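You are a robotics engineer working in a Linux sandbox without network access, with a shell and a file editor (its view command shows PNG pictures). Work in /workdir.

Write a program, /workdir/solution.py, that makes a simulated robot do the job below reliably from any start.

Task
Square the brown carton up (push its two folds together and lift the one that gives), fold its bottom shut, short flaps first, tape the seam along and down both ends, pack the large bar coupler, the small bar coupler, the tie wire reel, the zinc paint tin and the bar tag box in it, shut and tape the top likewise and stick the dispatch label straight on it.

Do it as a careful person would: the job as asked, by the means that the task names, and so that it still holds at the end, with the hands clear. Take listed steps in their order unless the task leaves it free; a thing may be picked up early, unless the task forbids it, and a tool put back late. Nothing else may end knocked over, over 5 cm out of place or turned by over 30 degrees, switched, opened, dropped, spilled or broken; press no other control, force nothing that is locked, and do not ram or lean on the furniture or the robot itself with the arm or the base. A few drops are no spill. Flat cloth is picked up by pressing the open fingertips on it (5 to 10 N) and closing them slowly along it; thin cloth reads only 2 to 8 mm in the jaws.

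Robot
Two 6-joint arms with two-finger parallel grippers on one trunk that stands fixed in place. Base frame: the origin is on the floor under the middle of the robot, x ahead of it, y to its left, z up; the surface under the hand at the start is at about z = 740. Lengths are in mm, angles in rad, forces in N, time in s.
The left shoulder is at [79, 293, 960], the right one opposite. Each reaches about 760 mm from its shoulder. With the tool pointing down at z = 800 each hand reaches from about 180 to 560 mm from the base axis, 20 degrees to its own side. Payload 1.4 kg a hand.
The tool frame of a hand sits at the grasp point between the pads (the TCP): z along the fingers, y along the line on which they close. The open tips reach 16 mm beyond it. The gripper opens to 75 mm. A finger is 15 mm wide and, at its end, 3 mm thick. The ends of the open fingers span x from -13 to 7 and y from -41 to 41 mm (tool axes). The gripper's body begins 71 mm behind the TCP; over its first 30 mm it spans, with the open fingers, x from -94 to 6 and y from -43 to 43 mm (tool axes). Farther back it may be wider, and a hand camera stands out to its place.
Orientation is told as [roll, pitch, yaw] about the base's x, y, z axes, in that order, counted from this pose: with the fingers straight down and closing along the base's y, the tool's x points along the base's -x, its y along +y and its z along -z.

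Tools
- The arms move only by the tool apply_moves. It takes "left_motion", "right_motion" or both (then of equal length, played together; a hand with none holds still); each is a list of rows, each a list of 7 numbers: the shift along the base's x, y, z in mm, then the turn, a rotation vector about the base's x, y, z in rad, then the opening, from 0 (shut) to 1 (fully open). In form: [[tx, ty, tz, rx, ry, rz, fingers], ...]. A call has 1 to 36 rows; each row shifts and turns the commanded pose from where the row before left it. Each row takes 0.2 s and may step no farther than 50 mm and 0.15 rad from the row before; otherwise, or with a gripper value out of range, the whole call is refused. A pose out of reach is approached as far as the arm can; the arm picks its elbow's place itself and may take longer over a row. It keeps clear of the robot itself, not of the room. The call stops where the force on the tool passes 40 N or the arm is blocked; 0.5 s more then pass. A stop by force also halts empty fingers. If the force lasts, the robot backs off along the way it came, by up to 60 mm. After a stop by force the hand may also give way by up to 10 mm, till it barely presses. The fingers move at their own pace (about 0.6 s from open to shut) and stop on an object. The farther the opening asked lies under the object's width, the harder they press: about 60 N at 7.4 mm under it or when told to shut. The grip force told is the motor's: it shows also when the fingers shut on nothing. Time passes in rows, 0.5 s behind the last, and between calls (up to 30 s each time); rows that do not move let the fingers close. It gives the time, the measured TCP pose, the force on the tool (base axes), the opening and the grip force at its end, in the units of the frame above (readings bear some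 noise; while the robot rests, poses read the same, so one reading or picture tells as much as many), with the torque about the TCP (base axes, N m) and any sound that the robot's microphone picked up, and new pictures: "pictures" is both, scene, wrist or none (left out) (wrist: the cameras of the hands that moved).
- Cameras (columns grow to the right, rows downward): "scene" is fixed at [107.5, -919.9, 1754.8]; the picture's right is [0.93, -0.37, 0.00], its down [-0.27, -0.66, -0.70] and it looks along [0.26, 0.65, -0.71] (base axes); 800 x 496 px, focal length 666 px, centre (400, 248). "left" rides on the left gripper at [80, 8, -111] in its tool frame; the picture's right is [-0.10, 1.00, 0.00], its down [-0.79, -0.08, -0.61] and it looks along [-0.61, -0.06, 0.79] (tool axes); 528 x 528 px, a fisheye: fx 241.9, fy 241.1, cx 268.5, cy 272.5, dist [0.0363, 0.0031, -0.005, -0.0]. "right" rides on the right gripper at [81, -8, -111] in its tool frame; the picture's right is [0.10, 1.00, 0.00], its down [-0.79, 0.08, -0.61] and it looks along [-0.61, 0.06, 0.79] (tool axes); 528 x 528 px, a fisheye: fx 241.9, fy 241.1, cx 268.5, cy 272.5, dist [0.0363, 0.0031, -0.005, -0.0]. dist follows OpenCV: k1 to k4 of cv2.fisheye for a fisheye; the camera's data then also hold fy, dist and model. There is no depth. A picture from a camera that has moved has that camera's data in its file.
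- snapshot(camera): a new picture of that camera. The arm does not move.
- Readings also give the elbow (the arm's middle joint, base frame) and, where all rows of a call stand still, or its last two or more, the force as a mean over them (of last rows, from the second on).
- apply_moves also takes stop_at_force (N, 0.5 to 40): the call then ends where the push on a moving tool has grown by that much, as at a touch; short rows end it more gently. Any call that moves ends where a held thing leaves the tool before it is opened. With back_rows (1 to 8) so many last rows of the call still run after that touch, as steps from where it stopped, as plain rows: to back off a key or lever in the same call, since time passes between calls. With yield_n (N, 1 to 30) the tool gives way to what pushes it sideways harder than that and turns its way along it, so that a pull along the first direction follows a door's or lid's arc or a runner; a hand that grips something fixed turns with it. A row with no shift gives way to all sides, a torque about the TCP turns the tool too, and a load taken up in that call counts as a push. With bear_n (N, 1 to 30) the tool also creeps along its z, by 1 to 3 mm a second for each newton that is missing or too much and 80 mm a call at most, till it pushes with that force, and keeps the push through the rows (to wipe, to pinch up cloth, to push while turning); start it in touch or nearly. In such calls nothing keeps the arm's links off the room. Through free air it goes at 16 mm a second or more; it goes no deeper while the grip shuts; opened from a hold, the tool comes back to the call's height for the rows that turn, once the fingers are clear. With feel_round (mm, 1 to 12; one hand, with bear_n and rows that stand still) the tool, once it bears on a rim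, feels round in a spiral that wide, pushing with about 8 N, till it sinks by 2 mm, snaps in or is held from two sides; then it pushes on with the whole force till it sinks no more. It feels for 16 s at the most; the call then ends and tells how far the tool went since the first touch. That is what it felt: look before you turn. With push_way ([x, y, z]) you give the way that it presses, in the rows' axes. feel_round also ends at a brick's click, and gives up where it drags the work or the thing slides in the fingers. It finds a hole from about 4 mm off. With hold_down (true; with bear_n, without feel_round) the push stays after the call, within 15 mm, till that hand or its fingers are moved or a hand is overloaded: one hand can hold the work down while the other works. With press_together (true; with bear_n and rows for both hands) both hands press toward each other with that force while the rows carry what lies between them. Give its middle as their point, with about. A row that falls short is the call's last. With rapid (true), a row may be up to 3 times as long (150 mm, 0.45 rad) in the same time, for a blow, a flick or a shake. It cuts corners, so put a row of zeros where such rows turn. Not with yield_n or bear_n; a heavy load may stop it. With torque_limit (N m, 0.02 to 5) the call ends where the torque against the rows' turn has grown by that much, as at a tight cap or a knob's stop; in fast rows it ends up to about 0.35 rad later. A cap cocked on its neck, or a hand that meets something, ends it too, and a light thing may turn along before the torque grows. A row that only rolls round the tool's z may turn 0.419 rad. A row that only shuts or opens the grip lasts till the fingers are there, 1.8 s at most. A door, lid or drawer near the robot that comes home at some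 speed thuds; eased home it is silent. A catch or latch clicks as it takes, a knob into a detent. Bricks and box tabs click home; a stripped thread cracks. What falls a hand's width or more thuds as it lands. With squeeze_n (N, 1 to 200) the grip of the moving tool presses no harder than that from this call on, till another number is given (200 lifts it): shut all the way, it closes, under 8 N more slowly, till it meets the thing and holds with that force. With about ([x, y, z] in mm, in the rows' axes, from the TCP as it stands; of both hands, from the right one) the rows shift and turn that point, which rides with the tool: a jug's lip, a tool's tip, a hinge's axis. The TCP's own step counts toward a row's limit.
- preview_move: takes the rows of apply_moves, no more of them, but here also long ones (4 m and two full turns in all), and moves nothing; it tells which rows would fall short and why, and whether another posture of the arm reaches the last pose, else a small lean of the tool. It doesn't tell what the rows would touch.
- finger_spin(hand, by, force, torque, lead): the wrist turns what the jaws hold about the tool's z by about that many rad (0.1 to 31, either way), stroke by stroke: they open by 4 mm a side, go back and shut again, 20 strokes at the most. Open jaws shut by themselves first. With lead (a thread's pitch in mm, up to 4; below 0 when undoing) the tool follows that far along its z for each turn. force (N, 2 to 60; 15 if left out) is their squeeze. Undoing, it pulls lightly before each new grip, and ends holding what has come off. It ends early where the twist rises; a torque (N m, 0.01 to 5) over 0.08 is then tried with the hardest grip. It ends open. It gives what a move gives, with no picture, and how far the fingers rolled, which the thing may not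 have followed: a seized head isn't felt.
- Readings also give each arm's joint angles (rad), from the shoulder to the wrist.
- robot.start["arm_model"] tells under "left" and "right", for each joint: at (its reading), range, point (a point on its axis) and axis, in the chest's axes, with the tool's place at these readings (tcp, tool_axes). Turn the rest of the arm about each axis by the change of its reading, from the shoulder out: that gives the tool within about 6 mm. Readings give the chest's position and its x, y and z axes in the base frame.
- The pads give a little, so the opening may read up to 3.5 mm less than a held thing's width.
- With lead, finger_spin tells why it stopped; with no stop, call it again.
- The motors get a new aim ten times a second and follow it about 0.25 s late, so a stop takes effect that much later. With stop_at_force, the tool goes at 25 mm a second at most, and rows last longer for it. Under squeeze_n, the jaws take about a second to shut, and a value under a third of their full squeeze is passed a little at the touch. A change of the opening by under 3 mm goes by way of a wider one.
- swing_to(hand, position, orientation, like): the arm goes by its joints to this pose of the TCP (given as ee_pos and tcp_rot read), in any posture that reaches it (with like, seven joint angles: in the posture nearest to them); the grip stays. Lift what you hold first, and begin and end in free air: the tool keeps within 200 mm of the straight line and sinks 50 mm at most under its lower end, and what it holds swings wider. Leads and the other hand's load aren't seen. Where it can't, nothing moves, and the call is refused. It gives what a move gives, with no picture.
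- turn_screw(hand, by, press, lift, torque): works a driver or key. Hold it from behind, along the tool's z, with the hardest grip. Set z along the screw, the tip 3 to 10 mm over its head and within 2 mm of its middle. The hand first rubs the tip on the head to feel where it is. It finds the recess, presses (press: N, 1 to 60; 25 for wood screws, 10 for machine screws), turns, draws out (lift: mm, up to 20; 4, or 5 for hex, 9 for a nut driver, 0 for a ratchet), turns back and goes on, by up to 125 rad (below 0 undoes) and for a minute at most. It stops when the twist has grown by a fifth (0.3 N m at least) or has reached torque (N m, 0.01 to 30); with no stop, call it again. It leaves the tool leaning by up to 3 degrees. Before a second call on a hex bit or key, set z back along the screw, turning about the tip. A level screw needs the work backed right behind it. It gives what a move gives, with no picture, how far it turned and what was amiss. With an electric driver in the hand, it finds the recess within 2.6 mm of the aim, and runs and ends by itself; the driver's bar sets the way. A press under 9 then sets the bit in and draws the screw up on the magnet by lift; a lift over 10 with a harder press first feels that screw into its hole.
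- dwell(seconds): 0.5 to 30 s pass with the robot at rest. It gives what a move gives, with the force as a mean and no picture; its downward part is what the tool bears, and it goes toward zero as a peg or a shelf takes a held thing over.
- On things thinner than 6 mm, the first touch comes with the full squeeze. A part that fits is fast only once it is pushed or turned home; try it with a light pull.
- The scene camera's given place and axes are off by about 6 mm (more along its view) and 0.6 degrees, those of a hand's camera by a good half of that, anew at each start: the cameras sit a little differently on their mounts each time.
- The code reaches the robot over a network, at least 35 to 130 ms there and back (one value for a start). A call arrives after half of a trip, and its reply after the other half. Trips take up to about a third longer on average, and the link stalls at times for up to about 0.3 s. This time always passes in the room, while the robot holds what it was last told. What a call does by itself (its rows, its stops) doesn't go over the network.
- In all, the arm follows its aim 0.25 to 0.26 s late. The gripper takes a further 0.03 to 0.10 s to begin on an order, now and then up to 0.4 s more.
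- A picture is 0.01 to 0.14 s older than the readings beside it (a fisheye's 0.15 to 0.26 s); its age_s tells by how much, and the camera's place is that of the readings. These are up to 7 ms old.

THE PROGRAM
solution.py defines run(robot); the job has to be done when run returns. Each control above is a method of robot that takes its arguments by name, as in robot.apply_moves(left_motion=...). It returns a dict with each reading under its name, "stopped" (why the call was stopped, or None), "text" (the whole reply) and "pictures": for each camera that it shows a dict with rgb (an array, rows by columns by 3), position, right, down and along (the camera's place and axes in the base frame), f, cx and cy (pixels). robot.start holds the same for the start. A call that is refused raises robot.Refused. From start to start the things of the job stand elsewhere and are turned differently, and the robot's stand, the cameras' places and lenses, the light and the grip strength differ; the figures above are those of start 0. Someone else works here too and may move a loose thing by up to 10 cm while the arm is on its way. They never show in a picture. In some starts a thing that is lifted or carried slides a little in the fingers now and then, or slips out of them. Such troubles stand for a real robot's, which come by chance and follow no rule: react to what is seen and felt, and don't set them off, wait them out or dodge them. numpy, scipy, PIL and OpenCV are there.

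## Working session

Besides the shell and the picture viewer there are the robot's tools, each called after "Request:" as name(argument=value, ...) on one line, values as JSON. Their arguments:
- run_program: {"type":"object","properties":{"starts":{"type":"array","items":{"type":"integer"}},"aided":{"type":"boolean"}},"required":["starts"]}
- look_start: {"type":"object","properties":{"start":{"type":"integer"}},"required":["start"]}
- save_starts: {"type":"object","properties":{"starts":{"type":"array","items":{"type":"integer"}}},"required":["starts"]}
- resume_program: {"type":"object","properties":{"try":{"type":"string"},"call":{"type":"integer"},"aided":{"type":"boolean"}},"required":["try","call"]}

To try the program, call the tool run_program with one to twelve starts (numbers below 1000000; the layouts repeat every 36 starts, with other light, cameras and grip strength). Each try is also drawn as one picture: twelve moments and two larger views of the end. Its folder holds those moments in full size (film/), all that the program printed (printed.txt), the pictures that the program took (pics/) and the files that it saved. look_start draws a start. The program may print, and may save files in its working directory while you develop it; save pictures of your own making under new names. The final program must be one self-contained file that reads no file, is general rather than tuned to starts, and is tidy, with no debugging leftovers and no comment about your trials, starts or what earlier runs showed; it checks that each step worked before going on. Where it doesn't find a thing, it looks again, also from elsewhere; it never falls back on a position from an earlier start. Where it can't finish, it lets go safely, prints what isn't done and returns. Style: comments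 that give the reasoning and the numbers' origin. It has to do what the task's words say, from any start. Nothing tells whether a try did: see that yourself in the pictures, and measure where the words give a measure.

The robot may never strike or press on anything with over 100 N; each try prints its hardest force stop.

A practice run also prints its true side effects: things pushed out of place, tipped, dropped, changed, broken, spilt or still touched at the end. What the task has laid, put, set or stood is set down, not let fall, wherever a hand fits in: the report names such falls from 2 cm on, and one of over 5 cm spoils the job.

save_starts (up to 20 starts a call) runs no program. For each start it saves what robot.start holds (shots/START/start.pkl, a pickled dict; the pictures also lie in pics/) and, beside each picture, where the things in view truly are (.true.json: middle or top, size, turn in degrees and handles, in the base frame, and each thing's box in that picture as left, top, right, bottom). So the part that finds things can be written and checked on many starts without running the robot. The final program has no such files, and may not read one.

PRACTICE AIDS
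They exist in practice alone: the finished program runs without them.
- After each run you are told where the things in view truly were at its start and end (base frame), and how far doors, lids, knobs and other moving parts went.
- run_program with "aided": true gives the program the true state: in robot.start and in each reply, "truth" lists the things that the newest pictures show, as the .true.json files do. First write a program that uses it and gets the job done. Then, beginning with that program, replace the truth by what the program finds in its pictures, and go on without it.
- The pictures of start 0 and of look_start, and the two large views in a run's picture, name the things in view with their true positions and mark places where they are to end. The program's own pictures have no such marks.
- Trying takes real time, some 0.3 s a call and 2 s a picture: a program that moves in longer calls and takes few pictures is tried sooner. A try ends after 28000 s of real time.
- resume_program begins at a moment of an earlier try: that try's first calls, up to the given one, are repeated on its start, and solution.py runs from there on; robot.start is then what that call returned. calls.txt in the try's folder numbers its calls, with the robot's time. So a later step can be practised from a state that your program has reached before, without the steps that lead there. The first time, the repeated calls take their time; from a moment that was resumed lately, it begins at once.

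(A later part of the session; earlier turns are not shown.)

```bash
cd /workdir; cat src/50_vision.py src/57_survey.py
```

```text
# ---------------------------------------------------------------------------------------------
# Seeing
# ---------------------------------------------------------------------------------------------

# Warmth and greenness (see tint) of each material, and how far they stray. A camera's colour
# cast shifts all tints alike; it is measured on the card and taken off.
TINTS = {"card": ((0.48, 0.06), (0.2, 0.1)), "bench": ((-0.085, 0.03), (0.075, 0.06)),
         "yellow": ((1.35, 0.52), (0.6, 0.3)), "brass": ((0.72, 0.25), (0.38, 0.15)),
         "blue": ((-0.7, -0.02), (0.5, 0.15)), "green": ((-0.25, 0.45), (0.3, 0.36)),
         "steel": ((0.06, 0.005), (0.135, 0.09)), "red": ((0.95, -0.38), (0.6, 0.28)),
         "tape": ((1.0, 0.13), (0.45, 0.15)), "grey": ((-0.07, 0.01), (0.24, 0.1)),
         "brown": ((0.68, 0.07), (0.48, 0.14))}  # card in any shade, bare or taped


def tint(rgb):
    """Warmth (red over blue), greenness and brightness as logarithms, so that exposure and
    shading change the last alone."""
    red, green, blue = np.moveaxis(np.log(rgb + 8.0), -1, 0)
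    return np.stack([red - blue, green - (red + blue) / 2, (red + green + blue) / 3], -1)


def likeness(colours, material):
    """From 0 to 1, how much the colours look like the material. Brightness is counted from the
    bench's, and matters for black and white alone."""
    if material == "black":
        return likeness(colours, "grey") * np.clip(-4 * colours[..., 2] - 1.6, 0, 1)
    if material == "white":
        return likeness(colours, "steel") * np.clip(5 * colours[..., 2], 0, 1)
    centre, spread = TINTS[material]
    return np.clip(2 - 2 * norm((colours[..., :2] - centre) / spread), 0, 1)


def ray_hits(prism, origin, directions):
    """How far along each ray the prism begins; infinite for those that miss it."""
    sides = unit(np.roll(prism.outline, -1, 0) - prism.outline)[:, ::-1] * vec(1, -1)
    normals = np.vstack([np.c_[sides, np.zeros(len(sides))], UP, -UP])
    reach = np.r_[(sides * prism.outline).sum(1), prism.half, prism.half]
    slope = directions @ prism.frame.axes @ normals.T + 1e-12
    crossing = (reach - normals @ prism.frame.local(origin)) / slope
    enter = np.where(slope < 0, crossing, 0).max(-1)
    return np.where(enter < np.where(slope > 0, crossing, np.inf).min(-1), enter, np.inf)


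def stretches(prism, eye, length, shown):
    """The middles and spans, in the prism's frame, of stretches of its edges. An edge counts if
    shown(one, other) holds for whether its two faces are turned to the eye."""
    ring = prism.outline
    step, to_eye = np.roll(ring, -1, 0) - ring, eye[:2] - ring
    facing = step[:, 1] * to_eye[:, 0] > step[:, 0] * to_eye[:, 1]
    top, foot = (np.c_[ring, np.full(len(ring), z)] for z in (prism.half, -prism.half))
    rim = np.r_[(np.not_equal if prism.round else shown)(facing, np.roll(facing, 1)),
                shown(facing, eye[2] > prism.half), shown(facing, eye[2] < -prism.half)]
    starts = np.vstack([foot, top, foot])[rim]
    edges = np.vstack([top, np.roll(top, -1, 0), np.roll(foot, -1, 0)])[rim] - starts
    counts = np.round(norm(edges) / length).astype(int)
    spans = np.repeat(edges / np.maximum(counts, 1)[:, None], counts, 0)
    steps = np.concatenate([np.arange(n) + 0.5 for n in [0, *counts]])
    return np.repeat(starts, counts, 0) + steps[:, None] * spans, spans


class View:
    """A picture, and how the arms stood when it was taken."""

    def __init__(self, rig, camera, picture):
        self.camera, self.lens = camera, picture
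        self.rgb = np.ascontiguousarray(picture["rgb"])
        self.given = Frame(vec(*picture["position"]), Rotation.from_matrix(
            np.column_stack([picture[axis] for axis in ("right", "down", "along")])).as_matrix())
        self.stance = {arm.name: (arm.read[None], arm.effort[None], arm.gap) for arm in rig.arms}
        colours = tint(cv2.resize(self.rgb, None, fx=0.25, fy=0.25, interpolation=cv2.INTER_AREA))
        card = colours[(likeness(colours, "card") > 0.2) & (colours[..., 2] > 4.3)]
        if len(card) > rig.casts.get(camera, (200,))[0]:  # the more card in view, the surer
            rig.casts[camera] = len(card), np.median(card[:, :2], 0) - TINTS["card"][0]
        self.cast = vec(*rig.casts.get(camera, (0, (0, 0)))[1], 0)
        bench = colours[(likeness(colours - self.cast, "bench") > 0.9) & (colours[..., 2] > 4.3)]
        self.cast[2] = np.median(bench[:, 2]) if len(bench) > 200 else 4.9
        self.frame = self.robot_balls = None
        self.place(rig)

    def place(self, rig):
        """Work out where the camera and the arms truly were, by the present calibration."""
        self.frame = self.given.child(rig.scene_faults[:3], rotation(rig.scene_faults[3:]))
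        balls = []
        for arm in rig.arms:
            read, effort, gap = self.stance[arm.name]
            balls += [group[0] for group in arm.balls(arm.true_joints(read, effort), gap)]
            if arm.name == self.camera:
                self.frame = hand_cameras(arm, [self], arm.faults)[0]
        balls = np.vstack(balls)
        self.robot_balls = balls[norm(balls[:, :3] - self.frame.origin) > 60]

    def project(self, points):
        local, lens = self.frame.local(points), self.lens
        if lens.get("model") == "fisheye":
            off = norm(local[..., :2]) + 1e-9
            angle = np.minimum(np.arctan2(off, local[..., 2]), 1.6)
            scale = angle * np.polyval([*lens["dist"][::-1], 1], angle ** 2) / off
        else:
            scale = 1 / np.maximum(local[..., 2], 1)
        return (local[..., :2] * scale[..., None] * vec(lens["f"], lens.get("fy", lens["f"]))
                + vec(lens["cx"], lens["cy"]))

    def colours(self, pixels):
        pixels = pixels.astype(np.float32)
        rgb = cv2.remap(self.rgb, pixels[..., 0], pixels[..., 1], cv2.INTER_LINEAR,
                        borderMode=cv2.BORDER_REPLICATE)
        return tint(rgb.astype(np.float32)) - self.cast.astype(np.float32)

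    def covers(self, pixels):
        inside = ((pixels > 3) & (pixels < np.array(self.rgb.shape[1::-1]) - 4)).all(-1)
        if self.lens.get("model") == "fisheye":  # it is black outside a circle
            inside &= norm(pixels - vec(self.lens["cx"], self.lens["cy"])) < 262
        return inside

    def sees(self, points, others=()):
        """Which points lie in the picture and behind neither the robot nor the `others`."""
        rays = points - self.frame.origin
        depth, rays = norm(rays), unit(rays)
        seen = self.covers(self.project(points))
        centres = self.robot_balls[:, :3] - self.frame.origin
        along = rays @ centres.T
        seen &= ~((norm(centres) ** 2 - along ** 2 < (1.1 * self.robot_balls[:, 3] + 3) ** 2)
                  & (along > 0) & (along < depth[..., None])).any(-1)
        for prism in (*others, *TRUNK):
            seen &= ray_hits(prism, self.frame.origin, rays) > depth
        return seen

    def outline(self, prisms, others, spacing):
        """Points on the outline that the prisms together show: the prism of each, its place on
        that prism, its pixel and the outward direction in the picture."""
        owners, spots, points, outward = [], [], [], []
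        for index, prism in enumerate(prisms):
            eye = prism.frame.local(self.frame.origin)
            local, edges = stretches(prism, eye, spacing, np.not_equal)
            normal = unit(np.cross(edges, local - eye))
            normal *= np.sign((normal * local).sum(1))[:, None]
            owners.append(np.full(len(local), index))
            spots.append(local)
            points.append(prism.frame.world(local))
            outward.append(normal @ prism.frame.axes.T)
        owners, spots, points, outward = map(np.concatenate, (owners, spots, points, outward))
        keep = self.sees(points, others)
        pixel_size = norm(points - self.frame.origin)[:, None] / self.lens["f"]
        for prism, pixels in itertools.product(prisms, (0.7, 3.0)):
            keep[keep] = np.isinf(ray_hits(
                prism, self.frame.origin,
                (points + pixels * pixel_size * outward - self.frame.origin)[keep]))
        pixels = self.project(points[keep])
        return (owners[keep], spots[keep], pixels,
                unit(self.project((points + outward)[keep]) - pixels))


def card_edges(colours):
    """How much each profile (a row of colours, half a pixel apart) steps from card to other."""
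    warmth = np.clip(colours[..., 0], -0.15, 0.6)
    inside = np.roll(gaussian_filter1d(warmth, 2, axis=1), 5, 1) > 0.28
    return -gaussian_filter1d(warmth, 2, axis=1, order=1) * inside / 0.018


def paper_edges(colours):
    """The same from white to darker or warmer. The outermost step alone counts, not the print."""
    white = colours[..., 2] - np.abs(colours[..., 0])
    white = np.maximum.accumulate(white[:, ::-1], axis=1)[:, ::-1]
    return -gaussian_filter1d(white, 1.6, axis=1, order=1) / 0.025


def any_edges(colours):
    """The same for a step of any kind. Steps of tint count more, as shadows make none."""
    return norm(gaussian_filter1d(colours, 1.6, axis=1, order=1) * vec(2, 3, 1)) / 0.025


def robust_step(residuals, x, spread, scale):
    """One Gauss-Newton step with Cauchy weights and a prior of `spread` around zero.
    It returns the new x and the information that the residuals alone hold."""
    base = residuals(x)
    slopes = np.stack([(residuals(x + d) - base) / d.sum() for d in np.diag(spread * 1e-3)], -1)
    step, information = np.zeros(len(x)), np.zeros((len(x), len(x)))
    for _ in range(4):
        weights = 1 / (1 + ((base + slopes @ step) / scale) ** 2)
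        information = slopes.T @ (weights[:, None] * slopes)
        step = -np.linalg.solve(information + np.diag(spread ** -2.0),
                                slopes.T @ (weights * base) + x / spread ** 2)
    return x + step, information


@dataclass(frozen=True)
class Fit:
    x: np.ndarray
    information: np.ndarray
    support: float  # the share of the outline that lies on an edge in the pictures
    count: int  # of so many points in all


def fit(views, model, spread, reach, edges=card_edges, others=(), spacing=9.0):
    """Vary x so that the outline of the prisms model(x) lies on edges in the views. The edges are
    looked for within `reach` mm at first, then ever more narrowly."""
    spread = np.array(spread, float)
    x, information, hits = np.zeros(len(spread)), np.zeros((len(spread),) * 2), np.zeros(0)
    for width in np.geomspace(reach, 2.5, 3 + int(2 * math.log2(reach / 2.5))):
        prisms, matches, hits = model(x), [], []
        for view in views:
            owners, spots, pixels, normals = view.outline(prisms, others, spacing)
            if not len(owners):
                continue
            span = max(2.0, width * view.lens["f"] / norm(prisms[0].frame.local(view.frame.origin)))
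            offsets = np.arange(-math.ceil(span) - 4, math.ceil(span) + 4.1, 0.5)
            strength = edges(view.colours(pixels[:, None] + offsets[:, None] * normals[:, None]))
            peak = (strength > np.roll(strength, 1, 1)) & (strength >= np.roll(strength, -1, 1))
            merit = np.minimum(strength, 3) * peak * (1 - 0.5 * (offsets / span) ** 2)
            pick = (merit * (np.abs(offsets) <= span)).argmax(1)
            before, at, after = (strength[np.arange(len(pick)), pick + i] for i in (-1, 0, 1))
            found = (at > 1) & (pick > 0)
            offset = offsets[pick] + 0.25 * (after - before) / (2 * at - before - after + 1e-6)
            matches.append((view, owners[found], spots[found], normals[found] * 2 / span,
                            (pixels + offset[:, None] * normals)[found]))
            hits.append(found & (np.abs(offset) < span))
        hits = np.concatenate(hits + [[]])
        if hits.sum() < 6:
            break

        def residuals(trial):
            frames = [prism.frame for prism in model(trial)]
            origins, axes = np.array([f.origin for f in frames]), np.array([f.axes for f in frames])
            return np.concatenate([
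                ((v.project(origins[own] + (axes[own] @ on[..., None])[..., 0]) - edge) * n).sum(1)
                for v, own, on, n, edge in matches])
        x, information = robust_step(residuals, x, spread, 0.6)
    return Fit(x, information, hits.sum() / max(len(hits), 20), len(hits))


def edge_points(view, prism, length, shown):
    """Five points on each stretch of the prism's edges (see stretches)."""
    centres, spans = stretches(prism, prism.frame.local(view.frame.origin), length, shown)
    return prism.frame.world(centres[:, None] + np.linspace(-0.4, 0.4, 5)[:, None] * spans[:, None])


def sharpness(view, points, aside=0.0):
    """From 0 to 1, how plain a step of colour lies on each stretch, or so many pixels aside of it.
    Averaged along a stretch, even steel on the grey bench stands out of the grain."""
    pixels = view.project(points)
    across = unit(pixels[..., 4:, :] - pixels[..., :1, :])[..., ::-1] * vec(1, -1)
    # These weights answer to a step but not to the even slope of a shadow.
    steps = sum(weight * view.colours((pixels + (aside + offset) * across).reshape(len(points), -1, 2))
                for offset, weight in ((-3.6, 0.5), (-1.2, -1.5), (1.2, 1.5), (3.6, -0.5)))
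    return 1 - 1 / (1 + (norm(steps.reshape(points.shape).mean(-2)) / 0.06) ** 1.5)


def snap(rig, view, good, others):
    """Shift and turn a good until its edges lie on steps of colour in the view. It returns how
    plain the steps are and the change of x, y and yaw."""
    middle, edges = good.frame.origin, edge_points(view, good.prisms()[0], 14, np.logical_or)
    points = edges[view.sees(edges, others).all(1)] - middle
    if len(points) < 0.55 * len(edges):
        return 0.0, ZERO

    def merits(changes):
        return sharpness(view, middle + points @ about(2, -np.radians(changes[:, None, 2]))
                         + changes[:, None, None] * vec(1, 1, 0)).mean(1)

    spread = vec(12, 12, 18 * (not good.round))
    changes = rig.random.uniform(-spread, spread, (600 if good.round else 2500, 3))
    for width in (0.1, 0.05, 0.02):
        best = changes[np.argsort(-merits(changes))[:10]]
        changes = np.vstack([best, rig.random.normal(best.repeat(20, 0), width * spread)])
    merit = merits(changes)
    return merit.max(), changes[merit.argmax()]


def hand_cameras(arm, views, faults):
    """Where a hand's camera truly was for these views, if the arm has these faults."""
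    read, effort = (np.vstack([view.stance[arm.name][i] for view in views]) for i in (0, 1))
    told, skew = Posture(arm.side, read), rotation(faults[15:18])
    return [tool.child((view.given.origin - tcp) @ axes + faults[12:15],
                       skew @ axes.T @ view.given.axes)
            for view, tcp, axes, tool in zip(views, told.tcp, told.axes,
                                             arm.tools(arm.true_joints(read, effort, faults), faults))]
< truncated lines 277-311 >
...s + weight
        return total / weights

    def match(self, patches, yaws, allowed=True, foot=BENCH):
        """Where a pattern fits best. Each patch is a prism, placed about the origin, and the
        materials that are to show within it but not on a rim around it.
        It returns the score (1 at best), x, y and yaw."""
        layers = []
        for prism, *materials in patches:
            rim = min(30, 0.5 * prism.extent[:2].min())
            reach = (norm(prism.frame.origin[:2]) + norm(prism.extent[:2]) + rim) // self.cell + 1
            offsets = np.stack(np.mgrid[-reach:reach + 1, -reach:reach + 1], -1) * self.cell
            height = prism.frame.origin[2]
            layers.append((prism, rim, np.dstack([offsets, np.full(offsets.shape[:2], height)]),
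                           self.evidence(foot + height, *materials).astype(np.float32)))
        best = (-np.inf, 0, 0, 0)
        for yaw in yaws:
            scores = 0
            for prism, rim, offsets, evidence in layers:
                beyond = prism.distance(offsets @ rz(yaw))
                within = np.clip(0.5 - beyond / self.cell, 0, 1)
                around = (1 - within) * (beyond < rim)
                scores = scores + allowed / len(layers) * cv2.filter2D(
                    evidence, -1, within / within.sum() - around / around.sum(),
                    borderType=cv2.BORDER_CONSTANT)
            cell = np.unravel_index(scores.argmax(), scores.shape)
            best = max(best, (float(scores[cell]), *self.xy[cell], yaw))
        return best


def patch(height, length, width=None, at=(0, 0)):
    """A level rectangle, or without a width a disc, at this height above a thing's foot."""
    frame = Frame(vec(*at[:2], height), np.eye(3))
    return block("", frame, (length, width, 99)) if width else rod("", frame, length, 99)
# ---------------------------------------------------------------------------------------------
# Finding the things
# ---------------------------------------------------------------------------------------------

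MATERIALS = {LARGE: ("steel",), SMALL: ("brass",), TAGS: ("yellow",), TIN: ("steel", "green"),
             REEL: ("blue", "white"), FEEDER: ("black", "white"), GUN: ("red",)}


def pattern(thing):
    """What a thing looks like from above. A cut at half height lies within its outline from
    wherever it is seen."""
    name, (length, width, height) = thing.name, thing.size
    level = partial(patch, length=length, width=None if thing.round else max(width, 24))
    patches = [(level(height / 2), *MATERIALS[name])]
    if name == GUN:
        patches.append((patch(height / 2, 108, at=LIES[thing.lie] @ TAPE_ROLL), "tape", "red"))
    elif name == FEEDER:
        patches += [(level(10), "black"), (patch(height, *SIZES[LABEL][:2], (LABEL_LEAD, 0)), "white")]
    elif name == TIN:
        patches += [(level(5), "green"), (level(height), "steel")][:1 + thing.round]
    elif name == REEL:
        patches = [(level(height), "blue"), (level(height), *MATERIALS[name])]
    return patches


def find_bench(rig, views):
    """The bench top is the rectangle around the bench-coloured patch that holds the carton."""
    plan = Plan(views, (0, -1100), (1200, 800), 8)
    bare = (plan.evidence(BENCH, "bench") - plan.evidence(BENCH, "black") > 0.4).astype(np.uint8)
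    _, labels = cv2.connectedComponents(cv2.morphologyEx(bare, cv2.MORPH_OPEN, np.ones((3, 3))))
    around = labels[norm(plan.xy - rig.carton.frame.origin[:2]) < 350]
    counts = np.bincount(around[around > 0], minlength=labels.max() + 1)
    if counts.max() < 300:
        raise Setback("the bench is not to be seen")
    cells = plan.xy[counts[labels] > 0.2 * counts.max()]
    (x, y), size, yaw = cv2.minAreaRect(cells.astype(np.float32))
    if size[0] > size[1]:
        size, yaw = size[::-1], yaw + 90
    return block("bench", Frame(vec(x, y, BENCH), rz(wrap(yaw, 180))), (*size, 999))


def find_board(rig, views):
    """The instruction board, 420 by 300 mm, stands behind the carton and leans back."""
    carton = rig.carton
    middle = carton.frame(0, 60, -300)[:2]
    plan = Plan(views, middle - 450, middle + 450, 6, carton.prisms())
    score, x, y, yaw = plan.match([(patch(3, 60, 420), "steel")],
                                  carton.yaw + np.arange(-45, 46, 3), norm(plan.xy - middle) < 200)
    foot = Frame(vec(x, y, BENCH), rz(yaw)).child((-30, 0, 0), ry(20))
    return [block("board", foot.child((30, 0, 150)), (60, 440, 320))] if score > 0.15 else []


def search(rig, views, known, reach):
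    """How surely the views show a thing within `reach` of where it was known (over 0 means that
    they do), and where."""
    name, middle, patches = known.name, known.frame.origin[:2], pattern(known)
    others = [prism for thing in rig.things.values() if thing.name != name
              for prism in thing.prisms()]
    corners = rig.bench.frame.world(BOX_CORNERS * rig.bench.extent)[:, :2]
    span = reach + max(norm(p.frame.origin[:2]) + norm(p.extent[:2]) for p, *_ in patches)
    low, high = np.clip([middle - span, middle + span], corners.min(0), corners.max(0))
    plan = Plan(views, low - 30, high + 30, 3 if name in GOODS else 5,
                [prism for prism in others if prism.distance(vec(*middle, BENCH)) < span + 150])
    points = np.dstack([plan.xy, np.full(plan.xy.shape[:2], BENCH + 10)])
    overhang = 20 if name == GUN else -10  # the gun's handle may stand out over the bench's edge
    allowed = ((rig.bench.distance(points) < overhang) & (norm(plan.xy - middle) < reach)
               & (rig.carton.covers(points) == (known.foot >= FLOOR)))
    for board in rig.fixtures:  # its pictures are not the things
        allowed &= (np.abs(board.frame.local(points)[..., :2] - (200, 0)) > (240, 230)).any(-1)
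    yaws = {GUN: range(-180, 180, 4), FEEDER: range(90, 270, 5)}.get(
        name, known.yaw + np.arange(-90, 90, 6))
    score, x, y, yaw = plan.match(patches, [known.yaw] if known.round else yaws, allowed, known.foot)
    print(f"  search {name} {known.lie} {known.foot:.0f} {score:.2f}", I([x, y]), end="")  # DEV
    guesses = [replace(known, x=x, y=y, yaw=yaw)] * (score > 0.22)
    if name in GOODS and known == rig.things.get(name):  # steel shows little colour
        guesses.append(known)
    merit, thing = max((pin_down(rig, views, guess, others) for guess in guesses),
                       key=lambda pair: pair[0], default=(0, known))
    print(f" -> {merit:.2f}", I([thing.x, thing.y, thing.yaw]), "true", I(TRUTH.get(name, {}).get("centre", ())))  # DEV
    return merit - (0.55 if name == GUN else 0.64), thing


def pin_down(rig, views, thing, others):
    """How well the edges of a thing that is roughly known show in the views, and its place."""
    views = nearest(views, thing.frame.origin, 4)
    if thing.name in GOODS:
        snaps = [pair for pair in (snap(rig, view, thing, others) for view in views) if pair[0]]
        merit = np.mean([merit for merit, _ in snaps] or 0)
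        return merit, thing.changed(next((by for each, by in snaps if each > 0.85 * merit), ZERO))
    reach, edges = (10, card_edges) if thing.name == GUN else (20, paper_edges)
    result = fit(views, lambda by: thing.changed(by).prisms()[thing.name == FEEDER:], (5, 5, 6),
                 reach, edges, others, 6.0)
    return result.support, thing.changed(result.x)


def look_afresh(rig, target, facing=UP, arm=None):
    """Views of a place from somewhere else, by the hand on whose side of the carton it lies."""
    arm = arm or (rig.left if target[1] > rig.carton.y - 50 else rig.right)
    aims, _ = vantages(rig, arm, target, 60)  # things may not be where they should: keep well off
    rays = unit(np.array([aim.tool(*HAND_BODY[-1, :3]) for aim in aims]) - target)
    hidden = np.any([ray_hits(prism, target + 30 * facing, rays) < 300
                     for prism in rig.carton.prisms()], 0)
    merits = rays @ facing - hidden + 0.3 * rig.random.random(len(aims))
    rig.travel({arm: aims[merits.argmax()]}, 55)
    return look(rig, arm.name, "scene")


def locate(rig, name, views, reach=140, *guesses):
    """Find a thing where it was last seen or, as someone may move it by 100 mm, around there."""
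    guesses = guesses or [rig.things[name]]
    for more in (0, 0, 100, 300, 600):
        merit, thing = max((search(rig, views, guess, reach + more) for guess in guesses),
                           key=lambda pair: pair[0])
        if merit > 0:
            return rig.note(thing)
        views = look_afresh(rig, guesses[0].frame.origin)
    raise Setback(f"the {name} is not to be seen")


def find_fallen(rig, name):
    """A thing that has slipped may lie any way up, and if it is a good, in the carton, too."""
    known = rig.things[name]
    lies = {GUN: [ON_BACK], REEL: [ON_SIDE], TIN: [ON_SIDE], TAGS: [ON_SIDE, ON_END]}.get(name, [ON_END])
    feet, views = [BENCH], look(rig, "scene", "left", "right")
    if name in GOODS and rig.carton.lower == SHUT and apart(known, rig.carton) < 220:
        feet.append(FLOOR)
        views += look_afresh(rig, rig.carton.ground(0, 0, 20), UP, rig.right)[:1]
    for reach in (300, 40):  # roughly at first, then from close by
        views += look_afresh(rig, known.frame.origin)[:1]
        known = locate(rig, name, views, reach,
                       *[replace(known, foot=foot, lie=lie) for foot in feet for lie in (FLAT, *lies)])


class Shadowgraph:
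    """Where a view shows card, on a screen that stands in the carton and faces the camera."""
    CELL, HALF = 7, 50

    def __init__(self, view, middle, others):
        ray = middle - view.frame.origin
        right = unit(np.cross(ray, UP))
        self.frame = Frame(view.frame.origin, np.c_[right, np.cross(unit(ray), right), unit(ray)])
        self.depth = norm(ray)
        rows, columns = np.mgrid[-self.HALF:self.HALF + 1, -self.HALF:self.HALF + 1] * self.CELL
        points = self.frame.world(np.dstack([columns, rows, np.full(rows.shape, self.depth)]))
        colours = view.colours(view.project(points))
        self.seen = view.sees(points, others)
        self.card = self.seen & (likeness(colours, "brown") > 0.3)

    def shadow(self, plates):
        local = self.frame.local(plates)
        cells = local[..., :2] / np.maximum(local[..., 2:], 20) * self.depth / self.CELL + self.HALF
        canvas = np.zeros(self.seen.shape, np.uint8)
        for outline in np.round(cells * 8).astype(np.int32):
            cv2.fillConvexPoly(canvas, outline, 1, shift=3)
        return self.seen & (canvas > 0)


def measure_flap(views, carton, side):
    """The carton with a long flap at the angle at which its free edges show best."""
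    name, angles = f"carton upper {side} flap", np.arange(-20, 80, 2)
    others = [prism for prism in carton.prisms() if prism.name != name]
    flaps = [prism for angle in angles for prism in carton.folded(**{side: angle}).prisms()
             if prism.name == name]
    merits = -np.minimum(np.abs(angles - carton.upper[SIDES.index(side)]) / 15, 2)
    for view in views:
        edges = [edge_points(view, flap, 20, np.not_equal) for flap in flaps]
        owners, edges = np.repeat(range(len(edges)), [len(each) for each in edges]), np.vstack(edges)
        free = norm(carton.flap(side, 0).local(edges[:, 2])[:, ::2]) > 25
        seen = free & view.sees(edges[:, ::4], others).all(1)
        if seen.any():
            merits += np.max([np.bincount(owners[seen], sharpness(view, edges[seen], aside) - 0.5,
                                          len(angles)) for aside in (-1.5, 0, 1.5)], 0)
    return carton.folded(**{side: float(angles[gaussian_filter1d(merits, 0.8).argmax()])})


def match_carton(rig, views, guess):
    """The carton like `guess` that the views show, and how well they show it (1 at best)."""
    others = [prism for name, thing in rig.things.items() if name in (GUN, FEEDER)
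              for prism in thing.prisms()]
    screens = [Shadowgraph(view, guess.frame.origin, others) for view in views]
    plate = np.array([(0, 1, 1), (0, -1, 1), (0, -1, -1), (0, 1, -1)])

    def shadows(carton):
        plates = np.array([prism.frame.world(plate * prism.extent) for prism in carton.prisms()])
        return [(screen.shadow(plates), screen.card) for screen in screens]

    def merit(change):
        return sum(2 * (shadow & card).sum() - shadow.sum()
                   for shadow, card in shadows(guess.changed(change))) - 8 * norm(change / spread) ** 2

    # Keep the best of many random changes and draw new ones around them, ever nearer.
    stiff = guess.taped or guess.corner < 8
    spread = vec(45, 45, 15, 1e-3 if stiff else 12 if guess.lying else 5)
    best = [(merit(0 * spread), 0 * spread)]
    for width in np.geomspace(1, 0.08, 10):
        tries = [best[i % len(best)][1] + rig.random.normal(0, width * spread) for i in range(32)]
        best = sorted(best + [(merit(x), x) for x in tries], key=lambda pair: -pair[0])[:4]
    carton = guess.changed(best[0][1])
    for sides in [(), SIDES[2:]][:1 + (not guess.lying and guess.upper != SHUT)]:
        for side in sides:
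            carton = measure_flap(views, carton, side)
        result = fit(views, lambda x: carton.changed(x).prisms(), spread / 5, 10, others=others)
        carton = carton.changed(result.x)
    both = either = 0
    for shadow, card in shadows(carton):
        near = cv2.dilate(shadow.astype(np.uint8), np.ones((13, 13))) > 0
        both, either = both + (shadow & card).sum(), either + (shadow | card & near).sum()
    print(f"  match {both / max(either, 200):.2f} {result.support:.2f} {result.count}", I([carton.x, carton.y, carton.yaw, carton.corner, *carton.upper[2:]]))  # DEV
    return carton, min(both / max(either, 200), result.support)


def locate_carton(rig, views, *guesses):
    """Fit the carton to the hands' views and the scene: as it is known, or as one of the guesses."""
    views, guesses = views + look(rig, "scene"), [rig.carton, *guesses]
    for turn in (0, 35, -35, 0):
        carton, quality = max((match_carton(rig, views, guess) for guess in guesses),
                              key=lambda pair: pair[1])
        if quality > 0.7:
            return rig.note(carton)
        if quality > 0.45:
            rig.note(carton)
        guesses.append(carton.changed((0, 0, turn)))
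        views = look_afresh(rig, rig.carton.frame.origin)
    raise Setback("the carton does not look as it should")


def survey(rig):
    """Calibrate, then find the bench and all that is on it."""
    views = look(rig, "scene", "left", "right")
    calibrate(rig, views)
    rig.bench, rig.fixtures = find_bench(rig, views), find_board(rig, views)
    # The plainest things come first, so that their places are ruled out for the others.
    for name in (GUN, FEEDER, TAGS, REEL, TIN, SMALL, LARGE):
        aside = -380 if name == GUN else 420
        locate(rig, name, views, 300, Thing(name, rig.carton.x, rig.carton.y + aside, 0))
    rig.gun_home = rig.things[GUN]
```

```bash
cd /workdir; cat src/58_handle.py src/64_flaps.py src/90_run.py
```

```text
# ---------------------------------------------------------------------------------------------
# Handling things
# ---------------------------------------------------------------------------------------------

def line_up(rig, relook, way, choices, arms, cost=None, **rules):
    """Bring the hands to the beginning of the best way(arm, *choice) and look from there. It
    returns each arm's choice, once the thing that relook(views) finds has stayed in its place."""
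    for _ in range(4):
        chosen, beside = {}, len(arms) == 1
        for arm in arms[::-1]:
            chosen[arm] = rig.best(arm, partial(way, arm), choices(arm) if callable(choices) else choices,
                                   cost, **{"beside": beside, **rules})
            beside = way(arm, *chosen[arm])[::2]
        rig.travel({arm: way(arm, *chosen[arm])[0] for arm in arms})
        before = {arm: arm.aim for arm in rig.arms}
        relook(look(rig, *[arm.name for arm in arms]))
        strayed = [arm for arm in rig.arms if arm.aim is not before[arm]]  # for a second look
        park(rig, *[arm for arm in strayed if arm not in arms])
        starts = {arm: way(arm, *chosen[arm])[0] for arm in arms}
        if all(norm(aim.point - before[arm].point) < 12
               and norm(turn_between(aim.axes, before[arm].axes)) < 0.15 for arm, aim in starts.items()):
            rig.travel({arm: starts[arm] for arm in arms if arm in strayed})
            return chosen
    raise Setback("the thing does not stay in its place")


def park(rig, *arms):
    rig.travel({arm: PARKED[arm.name] for arm in arms
                if norm(arm.aim.point - PARKED[arm.name].point) > 1})


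def lower(rig, arm, way, *more):
    """Go down a way, with a halt to make sure of the aim before its last 20 mm."""
    low = [aim for aim in way if aim.point[2] < way[-1].point[2] + 20]
    rig.move({arm: way[:-len(low)]})
    rig.settle(arm, within=2)
    rig.move({arm: [*low, *more]}, 45)


def take(rig, arm, name, width, held, down, *up):
    """Come down around a thing, grasp it and lift it."""
    lower(rig, arm, down)
    if arm.lag[2] > 9:
        raise Setback(f"a finger has come down on the {name}")
    rig.grasp(arm, rig.things[name], width, held)
    rig.move({arm: [aim.but(gap=0) for aim in up]}, 60)


def put(rig, arm, thing, down, up):
    """Set the load down as `thing` by the way `down`, and leave it by the way `up`."""
    lower(rig, arm, [aim.but(gap=0) for aim in down], down[-1].but(gap=0, force=-2.5 * UP))
    if arm.lag[2] > 12 + 10 * rig.attempt:
        raise Setback(f"the {thing.name} has come down on something")
    rig.release(arm, thing, down[-1].gap)
    rig.move({arm: up})
# ---------------------------------------------------------------------------------------------
# Folding the flaps
# ---------------------------------------------------------------------------------------------

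LEVER = 62.0  # so far from its crease a flap is handled
ENDS = ("carton left", "carton right", "carton upper left", "carton upper right")
SET = 0.55  # a flap springs back to this share of the angle to which it was bent
PASSED = 17.0  # a long flap that rests further in than this lies over the short ones


def on_short_flap(carton, arm, heading, dip, slant, angle, push=0.0, off=0.0, nearer=6.0):
    """The shut fingertips on the short flap at the arm's end. As the flap goes down the fingers
    get steeper, to stay within `slant` of its normal, and turn their flat side to it."""
    flap, steep = carton.flap(arm.name, angle), np.clip(angle - slant, dip, 78)
    return Aim(flap(5 + off, nearer * arm.side, LEVER),
               pointing(carton.yaw - arm.side * np.interp(steep, (dip, 62), (heading, 90)), steep),
               force=-push * flap.axes[:, 0])


def short_flap_way(carton, depths, arm, *choice):
    """In to the arm's depth, back out to 100 degrees, and out of the far long flap's way.
    A crease resists most at 60 degrees, and less once it has broken."""
    at = partial(on_short_flap, carton, arm, *choice)
    pushes = (0, 12, 32, 60, 80, 100, 155), (0.5, 3, 5, 6.5, 5.5, 3, 4.6)
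    angles = np.r_[np.linspace(0, 100, 11), np.linspace(100, depths[arm.name], 8)[1:]]
    return ([at(0, off=25)] + [at(a, np.interp(a, *pushes)) for a in angles]
            + [at(a, (a - SET * angles[-1]) / 20) for a in angles[:9:-2][1:]]
            + [at(100, 1), at(100, 1, nearer=30)])


SHORT_FLAP_CHOICES = list(itertools.product(range(50, 101, 5), (15, 22, 30, 38), (15, 30, 45, 60, 82)))


def on_long_flap(carton, side, dip, angle, push=0.0, gap=0.0, off=0.0):
    """The left hand's pinch on the left end of a long flap, 28 mm deep. It pushes down, and as the
    crease resists with up to 0.6 N m, it twists, too."""
    sign = 1 if side == "far" else -1
    point = carton.flap(side, angle)(0, sign * (LENGTH / 2 - 28 + off), LEVER)
    return Aim(point, carton.ground.axes @ ry(-sign * angle) @ pointing(-90, dip), gap, -push * UP,
               torque=-sign * 0.09 * push * min(angle / 60, 1) * carton.ground.axes[:, 1])


def long_flap_way(carton, side, dip, depth):
    at, start = partial(on_long_flap, carton, side, dip), carton.upper[SIDES.index(side)]
    return [at(start, gap=45, off=55), at(start, gap=45),
            *[at(a, 5.5) for a in np.linspace(start, depth, 12)], at(65, 3), at(45),
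            at(45, gap=26), at(45, gap=26, off=55)]


# Beyond a depth of 82 degrees the lower finger would meet the end wall.
LONG_FLAP_CHOICES = list(itertools.product(range(-12, 25, 6), (82, 79, 76, 70, 64, 58)))


def flattening_way(carton, side, along, dip):
    """The left hand's shut fingertips press a long flap, which already leans in, down flat."""
    def at(angle, push=0.0, off=0.0):
        flap = carton.flap(side, angle)
        return Aim(flap(6 + off, along if side == "far" else -along, LEVER),
                   pointing(carton.yaw - 90, dip), force=-push * unit(flap.axes[:, 0] + UP))
    start = carton.upper[SIDES.index(side)]
    return [at(start, off=25).shifted(40 * UP), at(start, off=14),
            *map(at, np.linspace(start, 90, 8), np.linspace(1, 7, 8)), at(70, 2), at(48, off=30)]


FLATTENING_CHOICES = list(itertools.product((30, 45, 60, 75), (35, 40, 45, 50)))


def flattening_cost(along, dip):
    return (along + abs(dip - 45)) / 8


def flatten_long_flap(rig, side):
    def way(_, *choice):
        return flattening_way(rig.carton, side, *choice)

    chosen = line_up(rig, partial(locate_carton, rig), way, FLATTENING_CHOICES, [rig.left],
                     flattening_cost, ignore=("carton",))
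    rig.move({rig.left: way(rig.left, *chosen[rig.left])}, 60)
    rig.note(rig.carton.folded(**{side: 90 * SET}))


def fold_long_flap(rig, side):
    left = rig.left

    def way(_, *choice):
        return long_flap_way(rig.carton, side, *choice)

    chosen = line_up(rig, partial(locate_carton, rig), way, LONG_FLAP_CHOICES, [left],
                     lambda dip, depth: abs(dip) / 2 - 2 * depth,
                     ignore=(*ENDS, f"carton {side}", f"carton upper {side}"))
    print("  long", side, chosen[left])  # DEV
    aims = way(left, *chosen[left])
    rig.move({left: aims[:2]})
    rig.grip(left, 0)
    rig.move({left: aims[2:-4]}, 60)
    peek()  # DEV
    rig.move({left: aims[-4:-2]}, 60)
    rig.grip(left, aims[-1].gap)
    rig.move({left: aims[-1:]})
    rig.note(rig.carton.folded(**{side: SET * chosen[left][1] - 4}))


def fold_in(rig):
    """Fold the short flaps of the upper mouth in, and break the creases of the long ones.

    The long flaps pass the short ones only if these lie level, and so they stay only after being
    bent almost against the wall. Over the goods there is no room for that: there the right hand
    holds its flap down until the first long flap locks it."""
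    left, right = rig.arms
    depths = {"left": 155, "right": 120 if rig.packed else 155}
    if max(rig.carton.upper[2:]) > PASSED:
        return
    put_right(rig)

    def way(arm, *choice):
        return short_flap_way(rig.carton, depths, arm, *choice)

    chosen = line_up(rig, partial(locate_carton, rig), way, SHORT_FLAP_CHOICES, rig.arms,
                     lambda heading, dip, slant: (abs(heading - 90) + abs(dip - 30) + slant / 2) / 8,
                     least=-10, ignore=ENDS)
    print("  short", chosen.values())  # DEV
    ways = {arm: way(arm, *chosen[arm]) for arm in rig.arms}
    rig.maybe = [rig.carton.folded(left=90, right=90)]
    rig.move({arm: ways[arm][:19] for arm in rig.arms}, 45)
    peek()  # DEV
    rig.move({left: ways[left][19:-1], right: ways[right][19:]}, 70)
    rig.move({left: [on_short_flap(rig.carton, left, *chosen[left], a, off=15) for a in (90, 50, 10)]})
    rig.note(rig.carton.folded(left=90, right=90))
    fold_long_flap(rig, "far")
    rig.move({right: [on_short_flap(rig.carton, right, *chosen[right], a, off=15)
                      for a in (90, 50, 10, -10)]})
    if locate_carton(rig, look(rig, "left", "right")).upper[3] < PASSED:
        rig.note(rig.carton.folded(left=0, right=0))
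        raise Setback("the long flap has not passed the short ones")


def crease_long_flaps(rig):
    """Bend the long flaps until they stay so low that one open hand spans the gap between them.
    Bending one shoves the short flaps against the other, which may raise that again."""
    for _ in range(6):
        peek()  # DEV
        angle, side = min(zip(rig.carton.upper[2:], SIDES[2:]))
        if angle > 37 and sum(rig.carton.upper[2:]) > 79:
            return
        (flatten_long_flap if angle > PASSED else fold_long_flap)(rig, side)
        locate_carton(rig, look(rig, "left", "right"))
    raise Setback("the long flaps keep springing back")
# ---------------------------------------------------------------------------------------------
# The job
# ---------------------------------------------------------------------------------------------

ATTEMPTS = 5
# Each step takes up the work from whatever state an earlier attempt at it has left.
STEPS = (("find the things", survey),
         ("square the carton up", square_up),
         ("stand it with its bottom up", stand_up),
         ("fold the bottom in", fold_in),
         ("tape the bottom", tape),
         ("turn the carton over", turn_over),
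         *[(f"pack the {name}", partial(pack, name=name)) for name in GOODS],
         ("fold the top in", fold_in),
         ("tape the top", tape),
         ("lay the label on", lay_label),
         ("press the label down", press_label))


def back_out(rig, arm):
    """A way out of a tight spot, in steps toward more room; in doubt up and backward."""
    steps = unit(np.array(list(itertools.product((-1, 0, 1), (-1, 0, 1), (0, 1))), float))
    way = [arm.aim]
    for _ in range(12):
        tries = [way[-1].shifted(20 * step).but(axes=ry(tilt) @ way[-1].axes)
                 for tilt in (0, -5) for step in steps]
        room = rig.rate(arm, [[aim] for aim in tries], enough=40)
        bias = steps @ (5 * UP - 4 * way[-1].axes[:, 2])
        best = np.argmax(room + np.r_[bias, bias - 2])
        way.append(tries[best])
        if len(way) > 3 and room[best] > 30:
            break
    return way


def let_go(rig):
    """Take the forces off, see what the hands still hold, and bring them into the open."""
    rig.move({arm: [Aim(arm.tool(*TIP), arm.tool.axes, arm.aim.gap)] for arm in rig.arms}, 40)
    for arm in rig.arms:
        if arm.load:
            rig.grip(arm, 0)
            if not arm.holds(LABEL) and arm.gap < 10:  # all else is at least 20 mm thick
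                x, y, _ = arm.tool.world(arm.load.centre)
                rig.fallen.append(rig.note(replace(arm.load.thing, x=x, y=y, foot=BENCH)).name)
                arm.load = None
        elif arm.aim.gap < arm.gap - 1.5:  # the fingers pinch something
            rig.grip(arm, min(arm.gap + 20, FULL_GAP))
    for arm in rig.arms:
        if rig.rate(arm, [[arm.aim]], enough=40)[0] < 30:
            rig.move({arm: back_out(rig, arm)}, 60)


def recover(rig):
    """After a setback, free the hands and see how the carton now is."""
    let_go(rig)
    if rig.bench is None:
        return
    if rig.left.holds(*GOODS):
        leave(rig, rig.left)
    park(rig, *[arm for arm in rig.arms if not arm.load])
    locate_carton(rig, look(rig, "left", "right"), *rig.maybe)
    while rig.fallen:
        find_fallen(rig, rig.fallen[-1])
        rig.fallen.pop()


def carry_out(rig, task, step):
    """Try a step until it works; it returns whether it did."""
    for rig.attempt in range(ATTEMPTS):
        try:
            if rig.attempt:
                recover(rig)
            rig.maybe = ()
            step(rig)
            return True
        except Setback as setback:
            print(f"{task}: {setback}")
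            failed(rig, setback)  # DEV
    return False


def clear_away(rig):
    """Lay down what the hands still hold, and take them away from the work."""
    for arm in rig.arms:
        if arm.holds(GUN):
            return_gun(rig)
        elif arm.holds(*GOODS):
            leave(rig, arm)
    park(rig, *rig.arms)


def finish(rig, cleanly):
    for _ in range(3):
        try:
            if not cleanly:
                let_go(rig)
            clear_away(rig)
            return
        except Setback as setback:
            print(f"clearing away: {setback}")
            cleanly = False


def run(robot):
    rig, left_over = Rig(robot), list(STEPS)
    while left_over and carry_out(rig, *left_over[0]):
        left_over.pop(0)
    finish(rig, not left_over)
    print("Not done: " + "; ".join(task for task, _ in left_over) if left_over else "All done.")
```

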